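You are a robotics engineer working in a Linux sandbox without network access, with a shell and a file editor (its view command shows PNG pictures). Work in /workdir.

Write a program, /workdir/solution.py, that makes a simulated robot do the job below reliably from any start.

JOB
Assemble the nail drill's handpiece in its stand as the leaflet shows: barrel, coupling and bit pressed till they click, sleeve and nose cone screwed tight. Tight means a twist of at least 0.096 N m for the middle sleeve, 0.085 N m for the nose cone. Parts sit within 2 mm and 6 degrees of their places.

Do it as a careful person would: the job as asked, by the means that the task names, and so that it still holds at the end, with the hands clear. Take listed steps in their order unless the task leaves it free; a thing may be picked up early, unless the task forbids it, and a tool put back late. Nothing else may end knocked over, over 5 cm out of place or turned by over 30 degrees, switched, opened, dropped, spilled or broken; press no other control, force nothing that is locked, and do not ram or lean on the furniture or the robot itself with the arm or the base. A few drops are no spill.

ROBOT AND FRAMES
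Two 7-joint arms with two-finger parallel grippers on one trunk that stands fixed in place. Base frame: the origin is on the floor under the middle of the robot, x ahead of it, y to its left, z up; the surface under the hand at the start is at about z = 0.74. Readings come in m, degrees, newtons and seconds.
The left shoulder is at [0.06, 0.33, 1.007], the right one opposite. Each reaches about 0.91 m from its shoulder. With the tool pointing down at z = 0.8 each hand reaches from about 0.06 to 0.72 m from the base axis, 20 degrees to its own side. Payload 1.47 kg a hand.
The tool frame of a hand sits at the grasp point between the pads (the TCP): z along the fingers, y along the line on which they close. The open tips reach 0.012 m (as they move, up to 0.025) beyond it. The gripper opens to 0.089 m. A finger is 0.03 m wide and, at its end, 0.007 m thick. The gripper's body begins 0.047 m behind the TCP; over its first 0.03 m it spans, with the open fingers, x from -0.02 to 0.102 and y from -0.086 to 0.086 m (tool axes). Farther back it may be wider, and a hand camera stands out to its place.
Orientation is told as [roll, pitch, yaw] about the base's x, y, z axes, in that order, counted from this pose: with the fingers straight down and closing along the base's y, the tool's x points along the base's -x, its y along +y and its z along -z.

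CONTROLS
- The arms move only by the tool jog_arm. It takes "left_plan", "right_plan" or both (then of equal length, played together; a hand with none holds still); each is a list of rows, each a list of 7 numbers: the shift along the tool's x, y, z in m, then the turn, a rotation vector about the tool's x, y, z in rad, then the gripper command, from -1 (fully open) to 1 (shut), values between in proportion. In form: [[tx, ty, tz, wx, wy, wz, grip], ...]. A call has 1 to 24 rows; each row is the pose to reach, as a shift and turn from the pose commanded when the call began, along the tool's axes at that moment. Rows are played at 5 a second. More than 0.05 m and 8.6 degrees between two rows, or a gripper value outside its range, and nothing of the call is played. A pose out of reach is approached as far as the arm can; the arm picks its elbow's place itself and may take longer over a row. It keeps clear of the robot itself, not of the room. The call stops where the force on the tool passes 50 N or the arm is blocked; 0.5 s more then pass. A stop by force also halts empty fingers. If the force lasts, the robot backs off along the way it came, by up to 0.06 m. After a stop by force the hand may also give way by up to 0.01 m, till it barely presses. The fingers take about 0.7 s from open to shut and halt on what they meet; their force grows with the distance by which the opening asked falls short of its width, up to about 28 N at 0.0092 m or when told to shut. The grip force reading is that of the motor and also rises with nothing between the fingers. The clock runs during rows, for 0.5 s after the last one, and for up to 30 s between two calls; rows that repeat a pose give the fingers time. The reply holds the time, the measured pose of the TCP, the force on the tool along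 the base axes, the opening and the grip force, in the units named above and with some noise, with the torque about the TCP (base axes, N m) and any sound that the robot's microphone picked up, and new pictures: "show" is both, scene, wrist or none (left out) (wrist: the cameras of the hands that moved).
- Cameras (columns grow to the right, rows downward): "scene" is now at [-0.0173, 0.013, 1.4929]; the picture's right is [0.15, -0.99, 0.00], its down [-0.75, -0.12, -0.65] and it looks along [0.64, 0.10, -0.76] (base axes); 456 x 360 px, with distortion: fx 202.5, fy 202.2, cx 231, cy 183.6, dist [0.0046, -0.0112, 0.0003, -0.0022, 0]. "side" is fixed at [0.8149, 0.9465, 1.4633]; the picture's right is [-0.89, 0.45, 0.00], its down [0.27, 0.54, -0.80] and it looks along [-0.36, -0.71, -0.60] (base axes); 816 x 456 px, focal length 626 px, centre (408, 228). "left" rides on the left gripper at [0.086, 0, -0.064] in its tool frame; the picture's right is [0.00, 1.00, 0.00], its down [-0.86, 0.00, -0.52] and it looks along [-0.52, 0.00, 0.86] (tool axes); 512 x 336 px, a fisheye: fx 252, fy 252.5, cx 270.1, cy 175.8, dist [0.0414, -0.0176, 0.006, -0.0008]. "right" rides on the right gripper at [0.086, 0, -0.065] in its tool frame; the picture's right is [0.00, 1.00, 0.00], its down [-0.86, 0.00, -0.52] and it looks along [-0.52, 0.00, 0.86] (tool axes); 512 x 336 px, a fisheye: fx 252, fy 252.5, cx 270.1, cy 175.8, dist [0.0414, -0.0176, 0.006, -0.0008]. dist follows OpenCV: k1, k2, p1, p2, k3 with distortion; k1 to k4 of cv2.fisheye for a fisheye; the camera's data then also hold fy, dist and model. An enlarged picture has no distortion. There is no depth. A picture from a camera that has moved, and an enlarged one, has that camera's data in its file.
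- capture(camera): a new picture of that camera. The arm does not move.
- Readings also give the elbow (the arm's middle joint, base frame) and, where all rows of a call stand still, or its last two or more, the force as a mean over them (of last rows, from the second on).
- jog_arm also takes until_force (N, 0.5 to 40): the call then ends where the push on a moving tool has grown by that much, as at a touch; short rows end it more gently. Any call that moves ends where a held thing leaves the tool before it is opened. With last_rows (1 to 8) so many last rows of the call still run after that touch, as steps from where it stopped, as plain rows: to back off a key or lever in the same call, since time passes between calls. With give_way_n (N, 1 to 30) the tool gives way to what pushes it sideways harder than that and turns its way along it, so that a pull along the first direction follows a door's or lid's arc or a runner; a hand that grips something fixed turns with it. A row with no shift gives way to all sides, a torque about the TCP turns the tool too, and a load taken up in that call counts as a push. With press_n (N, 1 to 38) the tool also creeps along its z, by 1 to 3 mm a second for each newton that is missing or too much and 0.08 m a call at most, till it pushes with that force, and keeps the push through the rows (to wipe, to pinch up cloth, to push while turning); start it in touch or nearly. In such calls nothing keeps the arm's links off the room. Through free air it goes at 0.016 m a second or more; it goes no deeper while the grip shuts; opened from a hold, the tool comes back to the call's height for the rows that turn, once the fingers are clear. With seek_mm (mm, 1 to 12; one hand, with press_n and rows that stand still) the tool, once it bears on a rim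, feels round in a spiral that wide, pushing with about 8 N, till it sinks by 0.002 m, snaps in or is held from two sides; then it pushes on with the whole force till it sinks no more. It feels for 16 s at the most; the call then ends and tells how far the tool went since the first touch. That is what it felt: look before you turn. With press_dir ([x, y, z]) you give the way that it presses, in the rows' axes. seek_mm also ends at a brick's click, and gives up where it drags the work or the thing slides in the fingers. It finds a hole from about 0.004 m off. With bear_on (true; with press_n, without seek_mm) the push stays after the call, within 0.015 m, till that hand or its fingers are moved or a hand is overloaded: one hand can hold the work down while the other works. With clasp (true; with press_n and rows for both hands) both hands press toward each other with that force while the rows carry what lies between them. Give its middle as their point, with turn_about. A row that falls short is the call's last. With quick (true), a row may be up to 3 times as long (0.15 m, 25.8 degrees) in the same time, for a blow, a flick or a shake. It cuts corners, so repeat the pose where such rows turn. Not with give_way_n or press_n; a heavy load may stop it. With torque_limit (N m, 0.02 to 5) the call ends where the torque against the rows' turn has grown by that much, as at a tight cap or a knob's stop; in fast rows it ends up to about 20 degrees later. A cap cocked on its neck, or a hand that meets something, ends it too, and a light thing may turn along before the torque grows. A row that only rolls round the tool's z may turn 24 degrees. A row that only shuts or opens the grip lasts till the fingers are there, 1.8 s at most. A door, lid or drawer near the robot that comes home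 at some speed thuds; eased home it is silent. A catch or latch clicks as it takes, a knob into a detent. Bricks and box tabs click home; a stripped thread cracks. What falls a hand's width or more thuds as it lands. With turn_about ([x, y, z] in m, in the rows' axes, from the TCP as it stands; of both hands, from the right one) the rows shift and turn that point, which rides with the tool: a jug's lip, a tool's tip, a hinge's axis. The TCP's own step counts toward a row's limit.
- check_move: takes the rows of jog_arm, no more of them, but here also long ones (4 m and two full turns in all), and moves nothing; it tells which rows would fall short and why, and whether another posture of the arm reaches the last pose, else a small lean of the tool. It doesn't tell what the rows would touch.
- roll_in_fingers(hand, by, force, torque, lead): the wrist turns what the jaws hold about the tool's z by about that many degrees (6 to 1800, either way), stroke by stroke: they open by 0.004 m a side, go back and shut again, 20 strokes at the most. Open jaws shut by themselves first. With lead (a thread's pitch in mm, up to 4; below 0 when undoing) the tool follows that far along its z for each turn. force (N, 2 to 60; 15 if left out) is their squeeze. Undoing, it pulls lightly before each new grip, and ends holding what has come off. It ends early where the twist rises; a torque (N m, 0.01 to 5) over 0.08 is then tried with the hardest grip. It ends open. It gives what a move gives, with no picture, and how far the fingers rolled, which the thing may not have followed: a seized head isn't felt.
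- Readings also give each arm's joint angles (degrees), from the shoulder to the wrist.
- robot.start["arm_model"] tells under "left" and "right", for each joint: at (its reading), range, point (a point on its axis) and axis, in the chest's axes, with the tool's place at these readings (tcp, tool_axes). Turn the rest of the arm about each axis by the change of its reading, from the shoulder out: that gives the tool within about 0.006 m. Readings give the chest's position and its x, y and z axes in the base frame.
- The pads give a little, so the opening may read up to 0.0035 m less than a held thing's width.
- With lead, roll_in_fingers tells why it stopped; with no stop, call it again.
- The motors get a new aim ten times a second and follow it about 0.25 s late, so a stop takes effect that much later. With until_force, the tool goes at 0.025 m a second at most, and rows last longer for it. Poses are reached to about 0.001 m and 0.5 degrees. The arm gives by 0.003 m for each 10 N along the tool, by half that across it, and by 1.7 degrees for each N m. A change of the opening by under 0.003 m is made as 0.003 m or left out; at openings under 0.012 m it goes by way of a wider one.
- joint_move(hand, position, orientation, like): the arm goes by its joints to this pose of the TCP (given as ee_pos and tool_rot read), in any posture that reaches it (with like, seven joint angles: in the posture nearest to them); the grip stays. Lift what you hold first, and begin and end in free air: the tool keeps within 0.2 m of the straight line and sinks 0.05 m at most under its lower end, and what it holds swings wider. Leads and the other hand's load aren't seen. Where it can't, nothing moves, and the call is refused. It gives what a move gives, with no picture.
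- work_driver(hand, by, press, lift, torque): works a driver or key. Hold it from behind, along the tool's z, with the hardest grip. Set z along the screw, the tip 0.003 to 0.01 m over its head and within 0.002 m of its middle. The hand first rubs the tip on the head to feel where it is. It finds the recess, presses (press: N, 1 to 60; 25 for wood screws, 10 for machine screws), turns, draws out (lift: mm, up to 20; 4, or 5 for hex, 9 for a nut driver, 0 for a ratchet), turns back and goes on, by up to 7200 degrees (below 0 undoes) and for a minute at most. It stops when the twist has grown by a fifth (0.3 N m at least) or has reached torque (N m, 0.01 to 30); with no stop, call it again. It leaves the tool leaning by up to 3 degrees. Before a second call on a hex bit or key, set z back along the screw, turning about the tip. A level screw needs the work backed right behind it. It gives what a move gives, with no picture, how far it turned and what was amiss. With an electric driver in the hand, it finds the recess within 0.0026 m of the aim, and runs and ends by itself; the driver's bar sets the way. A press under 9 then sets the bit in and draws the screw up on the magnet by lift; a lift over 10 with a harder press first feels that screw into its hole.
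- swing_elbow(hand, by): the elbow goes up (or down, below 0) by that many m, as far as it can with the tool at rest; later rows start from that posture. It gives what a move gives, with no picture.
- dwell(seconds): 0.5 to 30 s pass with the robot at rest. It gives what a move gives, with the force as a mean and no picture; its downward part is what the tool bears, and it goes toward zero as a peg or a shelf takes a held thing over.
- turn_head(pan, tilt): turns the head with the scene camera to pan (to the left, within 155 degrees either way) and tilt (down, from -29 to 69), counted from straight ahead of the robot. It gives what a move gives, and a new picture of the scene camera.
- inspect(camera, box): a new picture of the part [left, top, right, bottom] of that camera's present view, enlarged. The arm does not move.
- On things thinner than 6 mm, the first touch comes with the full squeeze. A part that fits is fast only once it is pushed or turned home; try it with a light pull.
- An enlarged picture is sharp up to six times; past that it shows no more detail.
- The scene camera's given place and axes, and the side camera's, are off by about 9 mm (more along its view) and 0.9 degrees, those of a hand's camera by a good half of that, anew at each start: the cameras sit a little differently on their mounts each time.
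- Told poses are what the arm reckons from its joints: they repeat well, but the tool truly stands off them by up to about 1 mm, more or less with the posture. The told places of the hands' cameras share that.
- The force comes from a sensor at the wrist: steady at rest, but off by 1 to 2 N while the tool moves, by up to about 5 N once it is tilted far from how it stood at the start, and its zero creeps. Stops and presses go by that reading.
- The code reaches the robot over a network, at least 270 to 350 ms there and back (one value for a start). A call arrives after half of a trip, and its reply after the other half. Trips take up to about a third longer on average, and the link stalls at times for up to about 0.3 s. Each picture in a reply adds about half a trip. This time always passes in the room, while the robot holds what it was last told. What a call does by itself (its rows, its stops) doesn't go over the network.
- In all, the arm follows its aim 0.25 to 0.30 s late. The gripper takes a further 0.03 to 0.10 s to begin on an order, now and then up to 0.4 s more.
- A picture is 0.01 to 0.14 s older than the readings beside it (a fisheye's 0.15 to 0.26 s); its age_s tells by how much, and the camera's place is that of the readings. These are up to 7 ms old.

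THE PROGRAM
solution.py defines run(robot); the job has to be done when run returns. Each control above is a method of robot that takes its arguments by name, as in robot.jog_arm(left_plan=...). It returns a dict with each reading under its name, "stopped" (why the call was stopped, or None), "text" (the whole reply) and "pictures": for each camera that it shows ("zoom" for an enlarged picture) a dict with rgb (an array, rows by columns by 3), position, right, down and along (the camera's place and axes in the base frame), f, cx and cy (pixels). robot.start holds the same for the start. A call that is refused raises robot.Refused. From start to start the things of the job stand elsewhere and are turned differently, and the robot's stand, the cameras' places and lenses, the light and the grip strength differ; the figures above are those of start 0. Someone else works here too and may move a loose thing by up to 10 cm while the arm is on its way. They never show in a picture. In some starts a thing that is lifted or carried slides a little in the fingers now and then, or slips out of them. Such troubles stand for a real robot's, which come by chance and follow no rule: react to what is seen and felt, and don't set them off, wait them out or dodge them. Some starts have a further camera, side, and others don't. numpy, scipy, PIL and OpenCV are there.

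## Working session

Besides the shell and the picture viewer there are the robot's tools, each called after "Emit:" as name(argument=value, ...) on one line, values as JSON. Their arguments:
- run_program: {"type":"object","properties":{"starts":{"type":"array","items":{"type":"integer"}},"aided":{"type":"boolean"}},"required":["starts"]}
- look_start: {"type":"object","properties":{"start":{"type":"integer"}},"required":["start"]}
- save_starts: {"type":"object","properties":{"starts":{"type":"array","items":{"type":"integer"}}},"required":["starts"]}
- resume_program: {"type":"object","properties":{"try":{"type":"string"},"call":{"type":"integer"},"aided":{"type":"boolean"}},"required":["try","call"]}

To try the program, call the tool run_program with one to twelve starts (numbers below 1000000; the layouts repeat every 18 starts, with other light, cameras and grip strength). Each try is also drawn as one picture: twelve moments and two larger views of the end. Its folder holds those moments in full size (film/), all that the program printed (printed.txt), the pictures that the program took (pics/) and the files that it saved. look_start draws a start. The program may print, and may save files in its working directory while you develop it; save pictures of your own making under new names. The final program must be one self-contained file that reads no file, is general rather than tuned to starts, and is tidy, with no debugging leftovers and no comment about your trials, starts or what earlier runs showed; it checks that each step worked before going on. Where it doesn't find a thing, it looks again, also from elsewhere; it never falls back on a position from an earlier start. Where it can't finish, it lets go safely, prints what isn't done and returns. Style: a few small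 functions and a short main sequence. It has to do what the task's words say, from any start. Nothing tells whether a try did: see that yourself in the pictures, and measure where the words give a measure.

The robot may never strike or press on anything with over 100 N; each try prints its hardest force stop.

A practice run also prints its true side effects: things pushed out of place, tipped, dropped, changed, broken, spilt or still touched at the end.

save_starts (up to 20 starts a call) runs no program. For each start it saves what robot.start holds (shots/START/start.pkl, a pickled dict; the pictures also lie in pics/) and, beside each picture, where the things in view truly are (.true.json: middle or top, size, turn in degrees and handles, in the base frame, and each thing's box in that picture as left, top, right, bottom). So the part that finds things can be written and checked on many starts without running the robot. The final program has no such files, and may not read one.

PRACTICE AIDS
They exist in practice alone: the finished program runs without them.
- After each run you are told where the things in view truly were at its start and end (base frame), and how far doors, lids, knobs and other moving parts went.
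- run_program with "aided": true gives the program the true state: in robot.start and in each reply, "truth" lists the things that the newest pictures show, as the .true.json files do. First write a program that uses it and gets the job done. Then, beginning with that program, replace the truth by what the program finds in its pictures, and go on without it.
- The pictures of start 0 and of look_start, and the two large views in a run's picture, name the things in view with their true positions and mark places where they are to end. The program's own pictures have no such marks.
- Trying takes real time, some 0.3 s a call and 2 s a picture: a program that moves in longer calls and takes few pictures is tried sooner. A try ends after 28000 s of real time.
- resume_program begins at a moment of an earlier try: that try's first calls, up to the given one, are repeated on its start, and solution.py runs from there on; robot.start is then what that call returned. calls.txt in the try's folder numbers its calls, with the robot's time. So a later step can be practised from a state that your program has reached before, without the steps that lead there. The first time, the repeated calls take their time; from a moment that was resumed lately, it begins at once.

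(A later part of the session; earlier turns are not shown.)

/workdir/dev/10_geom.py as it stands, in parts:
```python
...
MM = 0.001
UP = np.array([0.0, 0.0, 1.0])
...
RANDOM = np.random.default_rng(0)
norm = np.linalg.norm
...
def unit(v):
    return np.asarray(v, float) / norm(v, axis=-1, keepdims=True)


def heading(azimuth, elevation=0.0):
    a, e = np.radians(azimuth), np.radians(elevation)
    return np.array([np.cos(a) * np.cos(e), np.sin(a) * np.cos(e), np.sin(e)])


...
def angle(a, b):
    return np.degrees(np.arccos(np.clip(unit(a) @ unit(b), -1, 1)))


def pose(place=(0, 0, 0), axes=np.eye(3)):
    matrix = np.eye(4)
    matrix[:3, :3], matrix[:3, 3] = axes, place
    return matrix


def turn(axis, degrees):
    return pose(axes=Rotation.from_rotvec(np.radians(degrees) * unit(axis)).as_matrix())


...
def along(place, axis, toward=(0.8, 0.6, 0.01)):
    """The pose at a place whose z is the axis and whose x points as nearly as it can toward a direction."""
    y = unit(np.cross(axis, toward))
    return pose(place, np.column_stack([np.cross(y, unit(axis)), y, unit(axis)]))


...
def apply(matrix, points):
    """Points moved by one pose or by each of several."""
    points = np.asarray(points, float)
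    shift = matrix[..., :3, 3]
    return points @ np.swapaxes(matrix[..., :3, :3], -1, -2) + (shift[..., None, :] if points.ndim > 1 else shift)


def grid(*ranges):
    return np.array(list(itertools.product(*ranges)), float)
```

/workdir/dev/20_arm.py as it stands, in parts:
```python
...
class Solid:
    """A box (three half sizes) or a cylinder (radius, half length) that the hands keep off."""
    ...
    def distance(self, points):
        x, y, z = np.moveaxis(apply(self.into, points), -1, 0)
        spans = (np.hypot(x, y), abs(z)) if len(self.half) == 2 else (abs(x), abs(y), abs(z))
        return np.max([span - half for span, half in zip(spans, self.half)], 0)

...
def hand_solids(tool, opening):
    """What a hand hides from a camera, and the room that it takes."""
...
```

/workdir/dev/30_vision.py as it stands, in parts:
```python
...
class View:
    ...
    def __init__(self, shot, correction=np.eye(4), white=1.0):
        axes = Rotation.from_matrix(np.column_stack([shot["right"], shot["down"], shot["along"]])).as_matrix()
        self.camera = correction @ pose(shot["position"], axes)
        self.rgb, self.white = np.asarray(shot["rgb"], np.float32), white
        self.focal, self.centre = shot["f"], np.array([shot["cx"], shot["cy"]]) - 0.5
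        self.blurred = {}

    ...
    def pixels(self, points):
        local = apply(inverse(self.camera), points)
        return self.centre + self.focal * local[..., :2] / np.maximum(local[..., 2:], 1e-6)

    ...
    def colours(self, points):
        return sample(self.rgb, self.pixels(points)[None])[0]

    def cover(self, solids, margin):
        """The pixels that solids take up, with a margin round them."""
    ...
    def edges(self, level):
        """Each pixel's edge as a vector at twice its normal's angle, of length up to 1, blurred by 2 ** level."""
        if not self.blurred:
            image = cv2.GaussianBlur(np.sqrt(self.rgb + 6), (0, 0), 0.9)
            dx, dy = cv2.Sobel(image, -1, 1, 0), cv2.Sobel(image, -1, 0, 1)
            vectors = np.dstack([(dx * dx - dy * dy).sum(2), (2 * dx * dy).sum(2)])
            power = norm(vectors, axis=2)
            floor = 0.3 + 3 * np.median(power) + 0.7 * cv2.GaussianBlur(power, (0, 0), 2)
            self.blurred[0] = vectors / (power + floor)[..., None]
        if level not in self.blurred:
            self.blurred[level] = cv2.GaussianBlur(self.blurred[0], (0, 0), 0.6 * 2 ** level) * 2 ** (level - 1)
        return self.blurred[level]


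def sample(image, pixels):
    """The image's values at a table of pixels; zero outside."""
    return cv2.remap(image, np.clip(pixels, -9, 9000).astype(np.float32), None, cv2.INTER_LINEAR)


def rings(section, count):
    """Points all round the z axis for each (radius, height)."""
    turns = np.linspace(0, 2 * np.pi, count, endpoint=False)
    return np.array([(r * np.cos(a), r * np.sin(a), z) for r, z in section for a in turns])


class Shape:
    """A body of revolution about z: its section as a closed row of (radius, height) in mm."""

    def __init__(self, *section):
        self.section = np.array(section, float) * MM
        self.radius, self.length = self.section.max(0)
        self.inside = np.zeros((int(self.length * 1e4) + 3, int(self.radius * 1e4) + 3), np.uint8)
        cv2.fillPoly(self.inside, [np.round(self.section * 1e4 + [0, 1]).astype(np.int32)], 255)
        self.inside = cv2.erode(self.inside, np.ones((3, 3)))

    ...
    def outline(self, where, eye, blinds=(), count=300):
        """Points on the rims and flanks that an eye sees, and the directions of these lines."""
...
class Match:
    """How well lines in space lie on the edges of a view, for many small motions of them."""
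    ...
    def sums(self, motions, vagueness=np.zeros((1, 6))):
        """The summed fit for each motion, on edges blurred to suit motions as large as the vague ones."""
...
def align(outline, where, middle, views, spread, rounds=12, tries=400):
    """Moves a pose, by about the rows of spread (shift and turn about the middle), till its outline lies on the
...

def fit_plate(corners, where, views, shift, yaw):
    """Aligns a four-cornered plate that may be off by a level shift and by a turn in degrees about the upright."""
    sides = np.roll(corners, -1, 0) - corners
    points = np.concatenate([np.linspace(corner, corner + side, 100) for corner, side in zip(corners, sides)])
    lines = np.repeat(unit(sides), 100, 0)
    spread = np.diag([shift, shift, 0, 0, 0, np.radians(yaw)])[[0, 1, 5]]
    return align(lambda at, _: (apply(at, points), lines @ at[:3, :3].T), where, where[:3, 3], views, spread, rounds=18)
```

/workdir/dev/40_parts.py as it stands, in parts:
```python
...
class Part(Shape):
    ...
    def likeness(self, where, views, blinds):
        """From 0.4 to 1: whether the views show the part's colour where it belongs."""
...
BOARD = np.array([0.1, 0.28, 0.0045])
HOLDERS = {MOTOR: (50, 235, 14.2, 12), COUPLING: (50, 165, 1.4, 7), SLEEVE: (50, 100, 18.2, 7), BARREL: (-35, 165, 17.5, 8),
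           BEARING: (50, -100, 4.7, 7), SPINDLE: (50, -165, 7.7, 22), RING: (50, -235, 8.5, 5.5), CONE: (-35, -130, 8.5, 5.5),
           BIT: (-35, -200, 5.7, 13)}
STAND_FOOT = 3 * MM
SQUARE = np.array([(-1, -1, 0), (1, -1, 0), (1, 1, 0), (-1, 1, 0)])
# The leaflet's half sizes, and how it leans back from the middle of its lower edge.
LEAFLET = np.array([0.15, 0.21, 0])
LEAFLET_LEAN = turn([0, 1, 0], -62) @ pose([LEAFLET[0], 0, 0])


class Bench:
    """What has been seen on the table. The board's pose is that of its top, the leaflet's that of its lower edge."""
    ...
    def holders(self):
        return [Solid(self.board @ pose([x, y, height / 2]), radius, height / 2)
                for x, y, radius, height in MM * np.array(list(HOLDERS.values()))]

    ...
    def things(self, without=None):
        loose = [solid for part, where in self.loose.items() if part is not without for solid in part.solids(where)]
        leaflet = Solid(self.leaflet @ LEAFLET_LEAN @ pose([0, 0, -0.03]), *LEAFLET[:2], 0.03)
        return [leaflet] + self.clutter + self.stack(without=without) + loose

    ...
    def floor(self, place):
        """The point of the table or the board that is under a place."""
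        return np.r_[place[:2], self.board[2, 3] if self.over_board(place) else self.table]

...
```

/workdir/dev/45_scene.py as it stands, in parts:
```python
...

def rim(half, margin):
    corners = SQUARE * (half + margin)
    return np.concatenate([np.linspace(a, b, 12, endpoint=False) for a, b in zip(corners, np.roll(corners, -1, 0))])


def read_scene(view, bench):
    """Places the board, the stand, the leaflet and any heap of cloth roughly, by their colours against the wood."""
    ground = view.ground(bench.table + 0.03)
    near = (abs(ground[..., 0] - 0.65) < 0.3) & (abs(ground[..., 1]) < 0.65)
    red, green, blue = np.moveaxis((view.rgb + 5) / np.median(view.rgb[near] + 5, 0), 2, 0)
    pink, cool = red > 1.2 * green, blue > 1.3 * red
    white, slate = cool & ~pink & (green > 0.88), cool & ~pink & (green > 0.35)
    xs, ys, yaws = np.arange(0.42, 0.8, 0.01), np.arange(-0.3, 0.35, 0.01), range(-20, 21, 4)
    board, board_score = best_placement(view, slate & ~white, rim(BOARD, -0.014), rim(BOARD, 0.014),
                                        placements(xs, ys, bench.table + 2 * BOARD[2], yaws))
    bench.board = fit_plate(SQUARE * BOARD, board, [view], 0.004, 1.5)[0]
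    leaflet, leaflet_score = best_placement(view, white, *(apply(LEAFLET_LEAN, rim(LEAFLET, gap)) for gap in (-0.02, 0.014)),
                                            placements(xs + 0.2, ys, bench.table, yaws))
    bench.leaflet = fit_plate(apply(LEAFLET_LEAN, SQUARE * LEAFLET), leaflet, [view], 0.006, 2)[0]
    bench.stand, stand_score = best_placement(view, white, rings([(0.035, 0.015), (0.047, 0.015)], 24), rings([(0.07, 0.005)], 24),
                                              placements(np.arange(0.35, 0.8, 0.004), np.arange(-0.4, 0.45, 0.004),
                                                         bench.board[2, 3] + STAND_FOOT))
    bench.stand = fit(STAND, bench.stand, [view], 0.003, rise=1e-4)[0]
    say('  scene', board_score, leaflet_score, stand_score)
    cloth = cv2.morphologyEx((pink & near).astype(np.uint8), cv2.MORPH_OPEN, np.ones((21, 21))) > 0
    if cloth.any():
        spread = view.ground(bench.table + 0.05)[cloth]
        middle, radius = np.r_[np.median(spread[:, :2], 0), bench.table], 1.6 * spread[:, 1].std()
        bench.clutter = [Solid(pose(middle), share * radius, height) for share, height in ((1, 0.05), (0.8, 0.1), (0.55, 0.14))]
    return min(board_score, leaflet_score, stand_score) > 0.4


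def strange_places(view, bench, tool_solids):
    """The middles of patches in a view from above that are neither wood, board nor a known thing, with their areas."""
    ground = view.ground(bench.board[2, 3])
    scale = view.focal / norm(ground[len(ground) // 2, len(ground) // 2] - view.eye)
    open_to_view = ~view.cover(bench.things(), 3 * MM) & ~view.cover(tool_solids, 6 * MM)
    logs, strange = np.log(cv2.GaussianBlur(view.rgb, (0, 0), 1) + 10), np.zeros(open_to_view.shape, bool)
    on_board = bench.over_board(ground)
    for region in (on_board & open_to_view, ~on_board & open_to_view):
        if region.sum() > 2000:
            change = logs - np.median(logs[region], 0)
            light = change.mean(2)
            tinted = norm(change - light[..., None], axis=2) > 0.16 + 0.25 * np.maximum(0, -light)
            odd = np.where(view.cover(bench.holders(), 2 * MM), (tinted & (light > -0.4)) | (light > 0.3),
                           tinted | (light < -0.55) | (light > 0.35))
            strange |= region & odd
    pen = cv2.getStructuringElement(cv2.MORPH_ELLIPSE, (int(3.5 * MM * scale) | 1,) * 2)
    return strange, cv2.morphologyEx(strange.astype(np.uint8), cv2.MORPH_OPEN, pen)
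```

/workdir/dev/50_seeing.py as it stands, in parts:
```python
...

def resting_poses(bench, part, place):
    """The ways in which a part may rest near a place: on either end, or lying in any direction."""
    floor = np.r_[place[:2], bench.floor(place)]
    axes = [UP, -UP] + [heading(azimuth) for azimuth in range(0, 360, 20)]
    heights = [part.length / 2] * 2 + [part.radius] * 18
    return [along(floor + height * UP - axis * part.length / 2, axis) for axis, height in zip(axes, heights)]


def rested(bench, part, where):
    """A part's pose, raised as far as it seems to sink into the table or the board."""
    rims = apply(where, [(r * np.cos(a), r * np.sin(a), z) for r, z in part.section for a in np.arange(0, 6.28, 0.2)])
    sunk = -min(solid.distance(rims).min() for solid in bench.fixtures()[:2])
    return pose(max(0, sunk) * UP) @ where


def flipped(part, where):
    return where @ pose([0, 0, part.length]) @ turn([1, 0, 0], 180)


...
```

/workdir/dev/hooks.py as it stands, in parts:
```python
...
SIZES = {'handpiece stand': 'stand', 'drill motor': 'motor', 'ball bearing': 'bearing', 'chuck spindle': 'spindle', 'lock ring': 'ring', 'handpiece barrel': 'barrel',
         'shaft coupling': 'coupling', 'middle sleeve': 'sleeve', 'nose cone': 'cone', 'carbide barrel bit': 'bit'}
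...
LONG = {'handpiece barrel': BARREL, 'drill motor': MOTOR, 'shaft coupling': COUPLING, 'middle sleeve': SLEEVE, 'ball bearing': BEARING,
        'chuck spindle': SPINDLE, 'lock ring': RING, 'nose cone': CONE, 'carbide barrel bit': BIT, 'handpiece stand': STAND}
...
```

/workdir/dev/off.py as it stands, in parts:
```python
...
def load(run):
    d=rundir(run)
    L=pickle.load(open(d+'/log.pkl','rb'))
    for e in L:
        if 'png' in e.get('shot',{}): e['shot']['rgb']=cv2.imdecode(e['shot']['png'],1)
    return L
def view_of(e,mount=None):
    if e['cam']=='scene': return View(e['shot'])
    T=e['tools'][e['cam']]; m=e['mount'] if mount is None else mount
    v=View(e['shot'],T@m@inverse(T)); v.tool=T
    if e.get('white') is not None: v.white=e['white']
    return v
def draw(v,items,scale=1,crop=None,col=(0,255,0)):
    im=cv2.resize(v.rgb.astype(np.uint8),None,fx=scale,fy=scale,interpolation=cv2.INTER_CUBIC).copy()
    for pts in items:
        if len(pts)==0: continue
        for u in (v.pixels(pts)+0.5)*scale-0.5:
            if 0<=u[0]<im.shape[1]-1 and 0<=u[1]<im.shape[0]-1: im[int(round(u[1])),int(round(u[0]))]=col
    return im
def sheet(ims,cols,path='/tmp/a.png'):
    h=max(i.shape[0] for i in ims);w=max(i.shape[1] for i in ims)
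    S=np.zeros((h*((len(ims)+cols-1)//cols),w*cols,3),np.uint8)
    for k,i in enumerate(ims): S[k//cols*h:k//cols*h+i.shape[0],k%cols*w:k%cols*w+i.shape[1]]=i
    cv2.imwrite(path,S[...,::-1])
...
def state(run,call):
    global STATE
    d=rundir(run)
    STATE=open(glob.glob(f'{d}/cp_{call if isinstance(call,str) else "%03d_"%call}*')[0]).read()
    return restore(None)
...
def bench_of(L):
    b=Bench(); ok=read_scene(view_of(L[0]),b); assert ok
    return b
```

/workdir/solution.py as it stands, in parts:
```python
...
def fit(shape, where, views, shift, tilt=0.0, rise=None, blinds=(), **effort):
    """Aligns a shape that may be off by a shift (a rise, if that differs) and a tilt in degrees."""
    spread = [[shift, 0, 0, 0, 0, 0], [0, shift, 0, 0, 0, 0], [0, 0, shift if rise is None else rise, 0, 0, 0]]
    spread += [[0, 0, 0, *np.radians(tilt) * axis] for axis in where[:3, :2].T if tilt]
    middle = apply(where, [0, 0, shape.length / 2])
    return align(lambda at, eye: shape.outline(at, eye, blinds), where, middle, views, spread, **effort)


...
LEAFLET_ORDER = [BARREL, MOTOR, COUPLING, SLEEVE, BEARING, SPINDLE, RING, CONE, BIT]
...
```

View /tmp/a.png

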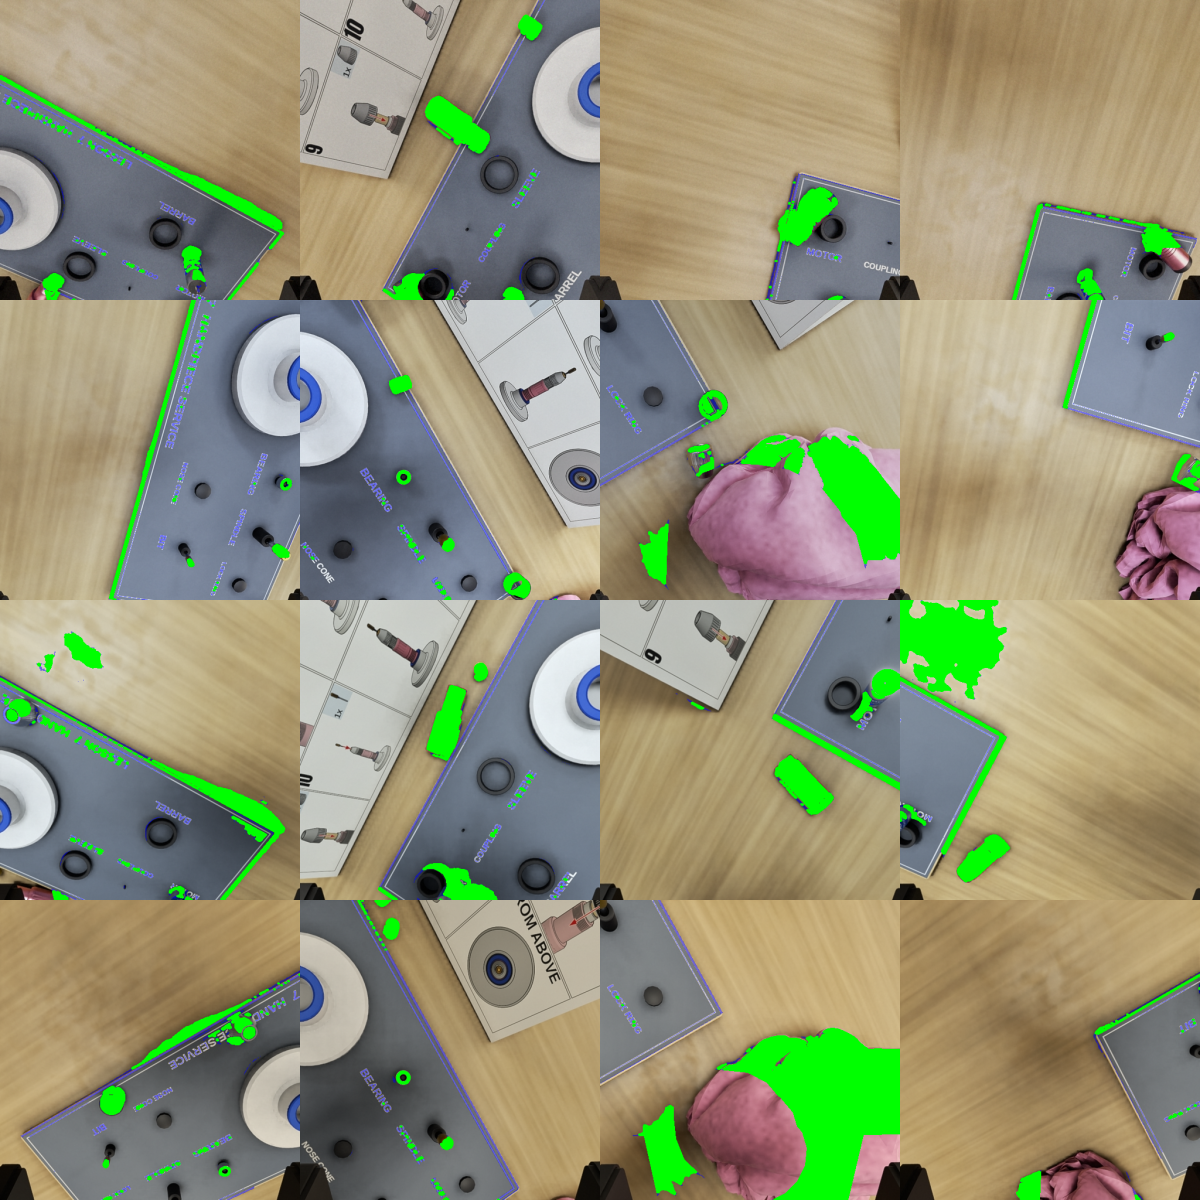

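```bash
cd /workdir; python3 - <<'E'
s=open('/workdir/dev/45_scene.py').read()
s=s[:s.index('def strange_places')]
a=s.index("    cloth = cv2.morph"); b=s.index("    return min(board_score")
s=s[:a]+'''    depth = cv2.distanceTransform(cv2.morphologyEx((pink & near).astype(np.uint8), cv2.MORPH_CLOSE, np.ones((7, 7))), cv2.DIST_L2, 5)
    middle = view.ground(bench.table + 0.055).reshape(-1, 3)[depth.argmax()]
    radius = 1.15 * depth.max() * norm(middle - view.eye) / view.focal
    if radius > 0.04:
        bench.clutter = [Solid(pose([*middle[:2], bench.table]), share * radius, height)
                         for share, height in ((1, 0.05), (0.85, 0.1), (0.6, 0.14))]
'''+s[b:]
s=s.replace("bench.board = fit_plate(SQUARE * BOARD, board, [view], 0.004, 1.5)[0]","bench.board = fit_lines(BOARD_LINES, board, [view], 0.004, 1.5)")
s=s.replace("bench.leaflet = fit_plate(apply(LEAFLET_LEAN, SQUARE * LEAFLET), leaflet, [view], 0.006, 2)[0]","bench.leaflet = fit_lines(LEAFLET_LINES, leaflet, [view], 0.006, 2)")
s=s.replace('''def rim(half, margin):
    corners = SQUARE * (half + margin)
    return np.concatenate([np.linspace(a, b, 12, endpoint=False) for a, b in zip(corners, np.roll(corners, -1, 0))])


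''','').replace("(abs(ground[..., 1]) < 0.65)","(abs(ground[..., 1]) < 0.7)")
s+='''def lumps(view, bench, hand):
    """Places in a view from above where edges of all directions meet that no known thing accounts for,
    each with its strength. Thin bright lettering is rubbed out first."""
    ground, middle = view.ground(bench.table + 0.018), len(view.rgb) // 2
    scale = MM * view.focal / norm(ground[middle, middle] - view.eye)
    rubbed = cv2.morphologyEx(view.rgb, cv2.MORPH_OPEN, cv2.getStructuringElement(cv2.MORPH_ELLIPSE, (int(3.6 * scale) | 1,) * 2))
    vectors = edge_vectors(np.where((view.rgb - rubbed).min(2, keepdims=True) > 0.5 * np.ptp(view.rgb - rubbed, axis=2)[..., None],
                                    rubbed, view.rgb))
    power = norm(vectors, axis=2)
    vectors /= (power + 5)[..., None]
    corners = [Solid(pose(corner), 4 * MM, 9 * MM) for corner in apply(bench.board, SQUARE * BOARD)]
    vectors[view.cover(bench.things() + bench.holders() + corners, 2.5 * MM) | view.cover(hand, 6 * MM)] = 0
    mixed = (cv2.GaussianBlur(norm(vectors, axis=2), (0, 0), 8 * scale)
             - norm(cv2.GaussianBlur(vectors, (0, 0), 8 * scale), axis=2)).astype(np.float32)
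    peaks = (mixed == cv2.dilate(mixed, np.ones((int(25 * scale),) * 2))) & (mixed > 0.005)
    lumps.debug = mixed, vectors
    return list(zip(mixed[peaks], ground[peaks]))
'''
open('/workdir/dev/45_scene.py','w').write(s)

s=open('/workdir/dev/30_vision.py').read()
s=s.replace('''            image = cv2.GaussianBlur(np.sqrt(self.rgb + 6), (0, 0), 0.9)
            dx, dy = cv2.Sobel(image, -1, 1, 0), cv2.Sobel(image, -1, 0, 1)
            vectors = np.dstack([(dx * dx - dy * dy).sum(2), (2 * dx * dy).sum(2)])
''','''            vectors = edge_vectors(self.rgb)
''').replace('''        """Each pixel's edge as a vector at twice its normal's angle, of length up to 1, blurred by 2 ** level."""''','''        """The edge vectors, cut to lengths of up to 1 and blurred by about 2 ** level pixels."""''')
s=s.replace('''def sample(''','''def edge_vectors(rgb):
    """Each pixel's edge as a vector at twice its normal's angle, so that dark to light counts like light to dark."""
    image = cv2.GaussianBlur(np.sqrt(rgb + 6), (0, 0), 0.9)
    dx, dy = cv2.Sobel(image, -1, 1, 0), cv2.Sobel(image, -1, 0, 1)
    return np.dstack([(dx * dx - dy * dy).sum(2), (2 * dx * dy).sum(2)])


def sample(''')
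s=s[:s.index('def fit_plate')]+'''def fit_lines(loops, where, views, shift, yaw):
    """Aligns closed rows of points that may be off by a level shift and by a turn in degrees about the upright."""
    points = np.concatenate([(loop + np.roll(loop, -1, 0)) / 2 for loop in loops])
    lines = np.concatenate([unit(loop - np.roll(loop, -1, 0)) for loop in loops])
    spread = np.diag([shift, shift, 0, 0, 0, np.radians(yaw)])[[0, 1, 5]]
    return align(lambda at, _: (apply(at, points), lines @ at[:3, :3].T), where, where[:3, 3], views, spread, rounds=18)[0]
'''
a=s.index('def rings('); b=s.index('class Shape')
rings=s[a:b]; s=s[:a]+s[b:]
open('/workdir/dev/30_vision.py','w').write(s)
g=open('/workdir/dev/10_geom.py').read()
g+='\n\n'+rings+'''def rim(half, margin=0.0, count=12):
    """Points all round a rectangle."""
    corners = np.array([(-1, -1, 0), (1, -1, 0), (1, 1, 0), (-1, 1, 0)]) * (half + margin)
    return np.concatenate([np.linspace(a, b, count, endpoint=False) for a, b in zip(corners, np.roll(corners, -1, 0))])
'''
open('/workdir/dev/10_geom.py','w').write(g)
s=open('/workdir/dev/40_parts.py').read()
s=s.replace("SQUARE = np.array([(-1, -1, 0), (1, -1, 0), (1, 1, 0), (-1, 1, 0)])\n","""BOARD_LINES = [rim(BOARD, 0, 50), rim(BOARD, -5 * MM, 50)] + [
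    MM * (rings([(radius, height)], int(3 * radius)) + [x, y, 0]) for x, y, radius, height in HOLDERS.values()]
""").replace("pose([LEAFLET[0], 0, 0])\n","pose([LEAFLET[0], 0, 0])\nLEAFLET_LINES = [apply(LEAFLET_LEAN, rim(LEAFLET, 0, 100))]\n")
open('/workdir/dev/40_parts.py','w').write(s)
s=open('/workdir/dev/45_scene.py').read().replace("SQUARE * BOARD)]","rim(BOARD, 0, 1))]")
open('/workdir/dev/45_scene.py','w').write(s)
E
cat > /tmp/t.py <<'E'
exec(open('/workdir/dev/off.py').read())
_s=say; say=lambda *a:None
ims=[]
for n in (18,20,21,22,23,24):
    L=load(f'14.{n}'); b=bench_of(L); T=L[-1]['truth']
    _,rb,_=state(f'14.{n}','')
    off=rb.stand[:3,3]-b.stand[:3,3]
    b.stand=rb.stand; b.board=pose(off)@b.board; b.leaflet=pose(off)@b.leaflet; b.table+=off[2]
    for s in b.clutter: s.__init__(pose(off)@s.where,*s.half)
    S=[x for x in L if x['tag']=='survey']; V=[view_of(x) for x in S]
    b.board=fit_lines(BOARD_LINES,b.board,V,0.003,0.8); b.leaflet=fit_lines(LEAFLET_LINES,b.leaflet,V,0.004,1)
    print(n,(b.board[:2,3]-T['handpiece lesson board']['centre'][:2])*1e3,b.clutter[0].where[:2,3]-T['pink t-shirt']['centre'][:2],round(b.clutter[0].half[0],3))
    pickle.dump((b.table,b.stand,b.board,b.leaflet,[(s.where,s.half) for s in b.clutter]),open(f'/tmp/b{n}.pkl','wb'))
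    P=[]
    for x,v in zip(S,V):
        P+=lumps(v,b,hand_solids(x['tools'][x['cam']],x['widths'][x['cam']]))
        if n in (18,20):
            m,vec=lumps.debug; im=v.rgb*0.5; im[...,1]+=np.clip(m*2000,0,127); im[...,0]+=norm(vec,axis=2)*127; ims.append(cv2.resize(im.clip(0,255).astype(np.uint8),(280,280),interpolation=cv2.INTER_AREA))
    P.sort(key=lambda p:-p[0]); seen=set(); out=[]; false=[]
    for s,p in P:
        d={SIZES[k]:norm(p[:2]-t['centre'][:2]) for k,t in T.items() if k in SIZES and 'stand' not in k}; k=min(d,key=d.get)
        if d[k]<(0.04 if k in('barrel','sleeve','motor') else 0.02):
            if k not in seen: out.append('%s %d(%dmm)'%(k,s*1e3,d[k]*1e3)); seen.add(k)
        elif all(norm(p-q)>0.025 for q in false): false.append(p); out.append('-%d%s'%(s*1e3,'c' if b.clutter[0].distance(p)<0.08 else ''))
    print('   ',' '.join(out[:28]))
sheet(ims,4)
E
rm -f /tmp/a.png; python3 /tmp/t.py
```

```text
18 [-0.6586 -0.3319] [-0.0462 -0.0156] 0.071
    barrel 642(20mm) sleeve 616(26mm) motor 514(3mm) cone 487(6mm) ring 461(5mm) -450c coupling 447(10mm) -412c spindle 242(19mm) -238 -178 -174 -168c bearing 167(5mm) -167c -146 bit 130(17mm) -117 -117 -115c -111c -110 -109 -108 -106 -105c -105 -104
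20 [0.1846 0.8649] [-0.0702  0.0561] 0.068
    barrel 583(24mm) sleeve 579(34mm) ring 571(7mm) cone 502(6mm) coupling 485(3mm) motor 466(6mm) -452 -430c -238c spindle 204(17mm) -201 -178 -155 -152 -152 bearing 150(5mm) -141 -137 -130 -129c -126 bit 124(18mm) -124c -120 -119c -118 -115 -112
21 [-0.0294  0.2976] [-0.0574  0.0478] 0.071
    ring 585(7mm) motor 559(8mm) barrel 552(21mm) sleeve 503(34mm) -464c coupling 461(12mm) cone 432(11mm) -290 -242 -236 spindle 229(19mm) -227 -207 -204c -196c -196 -192 -180 bearing 172(4mm) -170 -145 -142 -141c -140 -135c -135 -134c bit 130(18mm)
22 [0.2435 0.319 ] [-0.0743  0.0146] 0.071
    sleeve 620(28mm) barrel 604(23mm) ring 524(10mm) motor 502(9mm) coupling 491(11mm) -467c cone 460(9mm) -435c -195 spindle 189(17mm) -187 -186c -171 bearing 165(5mm) -153c -152c -151 -145 -138 -136c -132 -124 -123 bit 123(18mm) -117 -111 -109 -98
23 [0.5515 0.3269] [-0.0537 -0.0166] 0.068
    barrel 626(18mm) motor 555(6mm) ring 536(8mm) sleeve 519(32mm) cone 443(2mm) -433c -415c coupling 340(9mm) -241c -233c -196 -191 spindle 187(16mm) -181c -173 bearing 173(4mm) -156 -150 -149 -147c -147c -146 -141 -132 -130 -129 -129 -129c
24 [-0.6601  0.1959] [-0.0641 -0.0198] 0.066
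    barrel 638(19mm) cone 633(14mm) sleeve 598(34mm) ring 542(7mm) motor 516(2mm) -442 -428c coupling 425(12mm) -314 -227 -225 spindle 225(18mm) -223c -223 -222c -206 -203 -192 -187 -173 bearing 173(3mm) -170 -158 -151 -138 -138 -135c -133
```

```bash
cd /workdir; cat > /tmp/t2.py <<'E'
exec(open('/workdir/dev/off.py').read())
ims=[]
for n in (18,20,24):
    L=load(f'14.{n}'); b=bench_of(L); view=view_of(L[0])
    ground = view.ground(0.77)
    near = (abs(ground[..., 0] - 0.65) < 0.3) & (abs(ground[..., 1]) < 0.7)
    red, green, blue = np.moveaxis((view.rgb + 5) / np.median(view.rgb[near] + 5, 0), 2, 0)
    im=view.rgb.astype(np.uint8); im[(red>1.2*green)&near]=(0,255,0); ims.append(im[50:220,230:])
    im=view.rgb.astype(np.uint8); im[(red*blue>1.45*green**2)&(red>1.05*green)&near]=(0,255,0); ims.append(im[50:220,230:])
    v=view_of([x for x in L if x['tag']=='survey'][6]); ims.append(cv2.resize(draw(v,[np.vstack([rings([(s.half[0],s.half[1])],200)+s.where[:3,3] for s in b.clutter])]),(226,226),interpolation=cv2.INTER_AREA)[:170])
sheet(ims,3)
E
rm -f /tmp/a.png; python3 /tmp/t2.py
```

```text
  scene 0.62947726 0.8450425 0.82997715
  scene 0.66494685 0.8582613 0.8467574
  scene 0.7591267 0.7617188 0.80938697
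```

View /tmp/a.png

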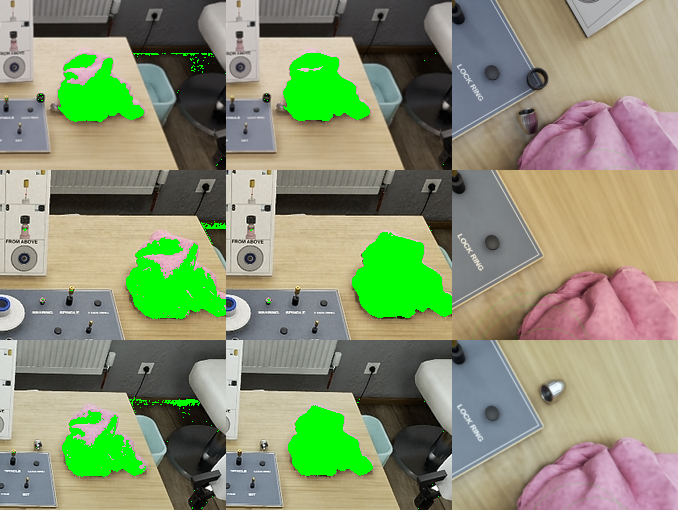

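```bash
cd /workdir; python3 - <<'E'
s=open('/workdir/dev/45_scene.py').read()
s=s.replace("pink, cool = red > 1.2 * green, blue > 1.3 * red","pink, cool = (red * blue > 1.45 * green ** 2) & (red > 1.05 * green), blue > 1.3 * red")
s=s.replace("    lumps.debug = mixed, vectors\n","").replace("mixed > 0.005","mixed > 0.12").replace("radius = 1.15 * depth","radius = 1.05 * depth")
s+='''

def resting_poses(part, floor):
    """The ways in which a part may rest on a point: on either end, or lying in any direction."""
    axes = [UP, -UP] + [heading(azimuth) for azimuth in range(0, 360, 10 if part.length > 0.035 else 15)]
    return [along(floor + (part.length / 2 if axis[2] else part.radius) * UP - axis * part.length / 2, axis) for axis in axes]


def flipped(part, where):
    return where @ pose([0, 0, part.length]) @ turn([1, 0, 0], 180)


def judged(bench, part, where, views, *spread):
    """A part's pose fitted to the views, led by a score for its outline and its colour."""
    blinds = [solid for solid in bench.holders() + bench.things(part) if solid.distance(part.middle(where)) < 0.06]
    where, score = fit(part, where, views, *spread, blinds, rounds=15)
    return score * part.likeness(where, views, blinds), part, where


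def guesses(bench, part, view, place):
    """The likeliest poses, in one view, of a part that reaches to about a place."""
    steps = np.arange(-1, 1, 1.5 * MM / (part.length / 2 + 0.015)) * (part.length / 2 + 0.015)
    shifts, found = grid(steps, steps, *[[0]] * 4), []
    for where in resting_poses(part, bench.floor(place)):
        match = Match(view, *part.outline(where, view.eye, count=120), part.middle(where))
        scores = match.sums(shifts, np.diag([2, 2, 0, 0, 0, 0])[:2] * MM) / max(match.count, 30)
        found.append((scores.max(), pose(shifts[scores.argmax(), :3]) @ where))
    starts = found[:2] + sorted(found[2:], key=first)[-3:]
    return [judged(bench, part, where, [view], 0.0015, 10, 0.002) for _, where in starts]


def first(items):
    return items[0]


def confirmed(bench, found, views):
    """The best of the guesses, either way round and at any depth along the first view's line of sight."""
    tried = []
    for _, part, where in sorted(found, key=first)[-3:]:
        sight = unit(part.middle(where) - views[0].eye)
        tried += [judged(bench, part, pose(depth * sight) @ start, views, 0.002, 5, 0.002)
                  for start in (where, flipped(part, where)) for depth in (-0.007, 0, 0.007)]
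    confirmed.tried = tried
    return judged(bench, *max(tried, key=first)[1:], views, 0.0005, 1.5, 0.0005)
'''
open('/workdir/dev/45_scene.py','w').write(s)
s=open('/workdir/dev/50_seeing.py').read()
a=s.index('def resting_poses'); b=s.index('def rested'); s=s[:a]+s[b:]
s=s[:s.index('def flipped')]
open('/workdir/dev/50_seeing.py','w').write(s)
s=open('/workdir/dev/off.py').read()
s+='''
def saved_bench(n):
    b=Bench(); b.table,b.stand,b.board,b.leaflet,c=pickle.load(open(f'/tmp/b{n}.pkl','rb')); b.clutter=[Solid(w,*h) for w,h in c]; return b
def whites(L,b):
    W={}
    for e in L:
        if e['tag']=='calib': W.setdefault(e['cam'],[]).append(unit(np.median(view_of(e).colours(apply(b.stand,rings([(0.035,0.015),(0.045,0.015)],40))),0))*3**.5)
    W={k:np.median(v,0) for k,v in W.items()}
    for e in L: e['white']=W.get(e['cam'])
    return W
'''
open('/workdir/dev/off.py','w').write(s)
E
sed -i 's/^        if n in (18,20):/        if 0:/; s/^sheet(ims,4)//' /tmp/t.py; python3 /tmp/t.py | grep -v "^    "
cat > /tmp/t2.py <<'E'
exec(open('/workdir/dev/off.py').read())
N={v:k for k,v in LONG.items()}
for n in map(int,sys.argv[1:]):
    L=load(f'14.{n}'); b=saved_bench(n); T=L[-1]['truth']; whites(L,b)
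    for part in LEAFLET_ORDER:
        E=[e for e in L if e['tag']=='examine '+part.name.replace('middle ','')]
        if len(E)<2: continue
        V=[view_of(e) for e in E]; c=np.array(T[N[part]]['centre']); t=time.time()
        place=c+heading(RANDOM.uniform(0,360))*(part.length/2+0.005)*0.9
        found=sum([guesses(b,p,V[0],place) for p in LEAFLET_ORDER],[])
        s1=max(f[0] for f in found if f[1] is part); o1=max((f for f in found if f[1] is not part),key=first)
        s,p,w=confirmed(b,found,V)
        alt=max([f[0] for f in confirmed.tried if f[1] is not p or f[2][:3,2]@w[:3,2]<0.9]+[0])
        print(n,'%-13s'%part.name,'v1 %.2f other %.2f %-8s'%(s1,o1[0],o1[1].name[:8]),'-> %s %.2f alt %.2f'%('ok' if p is part else p.name,s,alt),'err %.1f tilt %d/%d'%(norm(p.middle(w)-c)*1e3,angle(w[:3,2],UP),T[N[part]]['tilt']),'%.0fs'%(time.time()-t))
E
(python3 /tmp/t2.py 18 20 21 > /tmp/o1 2>&1 & python3 /tmp/t2.py 22 23 24 > /tmp/o2 2>&1; wait); cat /tmp/o1 /tmp/o2
```

```text
18 [-0.6586 -0.3319] [-0.0258  0.0144] 0.087
20 [0.1846 0.8649] [-0.0322  0.0226] 0.093
21 [-0.0294  0.2976] [-0.018   0.0162] 0.093
22 [0.2435 0.319 ] [-0.037   0.0188] 0.093
23 [0.5515 0.3269] [-0.0307  0.0239] 0.092
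24 [-0.6601  0.1959] [-0.0403  0.0181] 0.088
18 barrel        v1 0.51 other 0.48 bearing  -> ok 0.48 alt 0.26 err 1.5 tilt 90/90 12s
18 motor         v1 0.49 other 0.41 nose con -> ok 0.39 alt 0.36 err 3.9 tilt 0/0 14s
18 coupling      v1 0.55 other 0.31 lock rin -> ok 0.56 alt 0.51 err 1.3 tilt 90/90 37s
18 middle sleeve v1 0.48 other 0.25 barrel   -> ok 0.51 alt 0.19 err 1.3 tilt 76/76 28s
18 bearing       v1 0.57 other 0.34 spindle  -> ok 0.44 alt 0.35 err 0.3 tilt 0/0 12s
18 spindle       v1 0.60 other 0.52 coupling -> ok 0.54 alt 0.45 err 1.7 tilt 0/0 16s
18 lock ring     v1 0.66 other 0.29 nose con -> ok 0.57 alt 0.57 err 0.6 tilt 0/0 12s
18 nose cone     v1 0.31 other 0.28 bearing  -> ok 0.23 alt 0.21 err 4.8 tilt 3/107 25s
18 bit           v1 0.20 other 0.33 bearing  -> bearing 0.29 alt 0.16 err 23.7 tilt 165/3 13s
20 barrel        v1 0.35 other 0.36 bearing  -> middle sleeve 0.34 alt 0.23 err 24.6 tilt 90/90 13s
20 motor         v1 0.53 other 0.21 bit      -> ok 0.31 alt 0.31 err 9.9 tilt 2/0 22s
20 coupling      v1 0.62 other 0.49 spindle  -> ok 0.57 alt 0.50 err 3.2 tilt 0/0 19s
20 middle sleeve v1 0.47 other 0.44 bearing  -> ok 0.45 alt 0.28 err 4.2 tilt 89/90 23s
20 bearing       v1 0.57 other 0.50 spindle  -> ok 0.54 alt 0.39 err 0.5 tilt 0/0 15s
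20 spindle       v1 0.58 other 0.32 coupling -> coupling 0.41 alt 0.42 err 21.8 tilt 170/0 13s
20 lock ring     v1 0.53 other 0.32 bit      -> ok 0.55 alt 0.54 err 0.3 tilt 179/0 14s
20 nose cone     v1 0.45 other 0.23 middle s -> ok 0.42 alt 0.23 err 0.9 tilt 0/0 9s
20 bit           v1 0.57 other 0.33 coupling -> ok 0.52 alt 0.27 err 2.0 tilt 7/3 27s
21 barrel        v1 0.53 other 0.39 bearing  -> ok 0.54 alt 0.28 err 0.3 tilt 90/90 8s
21 motor         v1 0.19 other 0.42 nose con -> bearing 0.37 alt 0.37 err 57.9 tilt 108/0 15s
21 coupling      v1 0.54 other 0.38 bearing  -> ok 0.57 alt 0.51 err 0.4 tilt 89/90 14s
21 middle sleeve v1 0.56 other 0.41 bearing  -> ok 0.51 alt 0.23 err 0.8 tilt 90/90 4s
21 bearing       v1 0.57 other 0.43 spindle  -> ok 0.46 alt 0.36 err 0.8 tilt 0/0 5s
21 spindle       v1 0.52 other 0.53 coupling -> ok 0.51 alt 0.36 err 0.6 tilt 0/0 4s
21 lock ring     v1 0.52 other 0.27 motor    -> ok 0.50 alt 0.50 err 1.5 tilt 33/33 5s
21 nose cone     v1 0.43 other 0.29 bearing  -> ok 0.43 alt 0.20 err 0.7 tilt 0/0 5s
21 bit           v1 0.57 other 0.29 bearing  -> ok 0.48 alt 0.27 err 0.5 tilt 2/3 4s
22 barrel        v1 0.46 other 0.50 bearing  -> ok 0.51 alt 0.39 err 1.1 tilt 91/91 12s
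22 motor         v1 0.58 other 0.24 middle s -> ok 0.47 alt 0.44 err 0.9 tilt 0/0 14s
22 coupling      v1 0.56 other 0.36 nose con -> ok 0.54 alt 0.49 err 0.8 tilt 89/90 11s
22 middle sleeve v1 0.51 other 0.42 barrel   -> ok 0.51 alt 0.26 err 0.7 tilt 89/90 9s
22 bearing       v1 0.59 other 0.51 spindle  -> ok 0.57 alt 0.41 err 0.6 tilt 0/0 9s
22 spindle       v1 0.56 other 0.52 coupling -> ok 0.54 alt 0.38 err 0.8 tilt 0/0 7s
22 lock ring     v1 0.45 other 0.36 nose con -> ok 0.39 alt 0.30 err 2.3 tilt 27/28 9s
22 nose cone     v1 0.43 other 0.37 spindle  -> ok 0.44 alt 0.36 err 1.1 tilt 0/0 9s
22 bit           v1 0.51 other 0.28 bearing  -> ok 0.54 alt 0.24 err 0.4 tilt 3/3 11s
23 barrel        v1 0.55 other 0.33 nose con -> ok 0.55 alt 0.22 err 0.7 tilt 89/90 24s
23 motor         v1 0.27 other 0.48 barrel   -> nose cone 0.27 alt 0.25 err 33.9 tilt 14/0 10s
23 coupling      v1 0.57 other 0.34 motor    -> ok 0.56 alt 0.51 err 0.9 tilt 89/90 13s
23 middle sleeve v1 0.34 other 0.30 bearing  -> ok 0.45 alt 0.32 err 0.9 tilt 90/90 8s
23 bearing       v1 0.58 other 0.51 spindle  -> ok 0.56 alt 0.41 err 0.9 tilt 1/1 10s
23 spindle       v1 0.58 other 0.31 coupling -> coupling 0.59 alt 0.56 err 23.0 tilt 169/0 13s
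23 lock ring     v1 0.64 other 0.42 nose con -> ok 0.56 alt 0.56 err 0.6 tilt 0/0 16s
23 nose cone     v1 0.36 other 0.50 bit      -> bit 0.50 alt 0.45 err 33.2 tilt 4/0 10s
23 bit           v1 0.19 other 0.40 nose con -> nose cone 0.37 alt 0.21 err 33.6 tilt 2/4 8s
24 barrel        v1 0.56 other 0.33 nose con -> ok 0.46 alt 0.22 err 0.7 tilt 90/91 20s
24 motor         v1 0.53 other 0.40 lock rin -> ok 0.52 alt 0.47 err 1.1 tilt 0/0 22s
24 coupling      v1 0.60 other 0.28 bit      -> ok 0.53 alt 0.46 err 1.0 tilt 90/90 13s
24 middle sleeve v1 0.50 other 0.28 bearing  -> ok 0.52 alt 0.32 err 0.7 tilt 90/90 14s
24 bearing       v1 0.56 other 0.45 spindle  -> ok 0.56 alt 0.40 err 0.8 tilt 0/0 14s
24 spindle       v1 0.18 other 0.53 coupling -> coupling 0.30 alt 0.30 err 20.8 tilt 67/0 14s
24 lock ring     v1 0.55 other 0.39 nose con -> ok 0.52 alt 0.52 err 0.8 tilt 0/0 11s
24 nose cone     v1 0.31 other 0.32 bearing  -> bearing 0.12 alt 0.21 err 12.4 tilt 85/107 24s
24 bit           v1 0.13 other 0.42 motor    -> bearing 0.30 alt 0.17 err 21.8 tilt 161/3 23s
```

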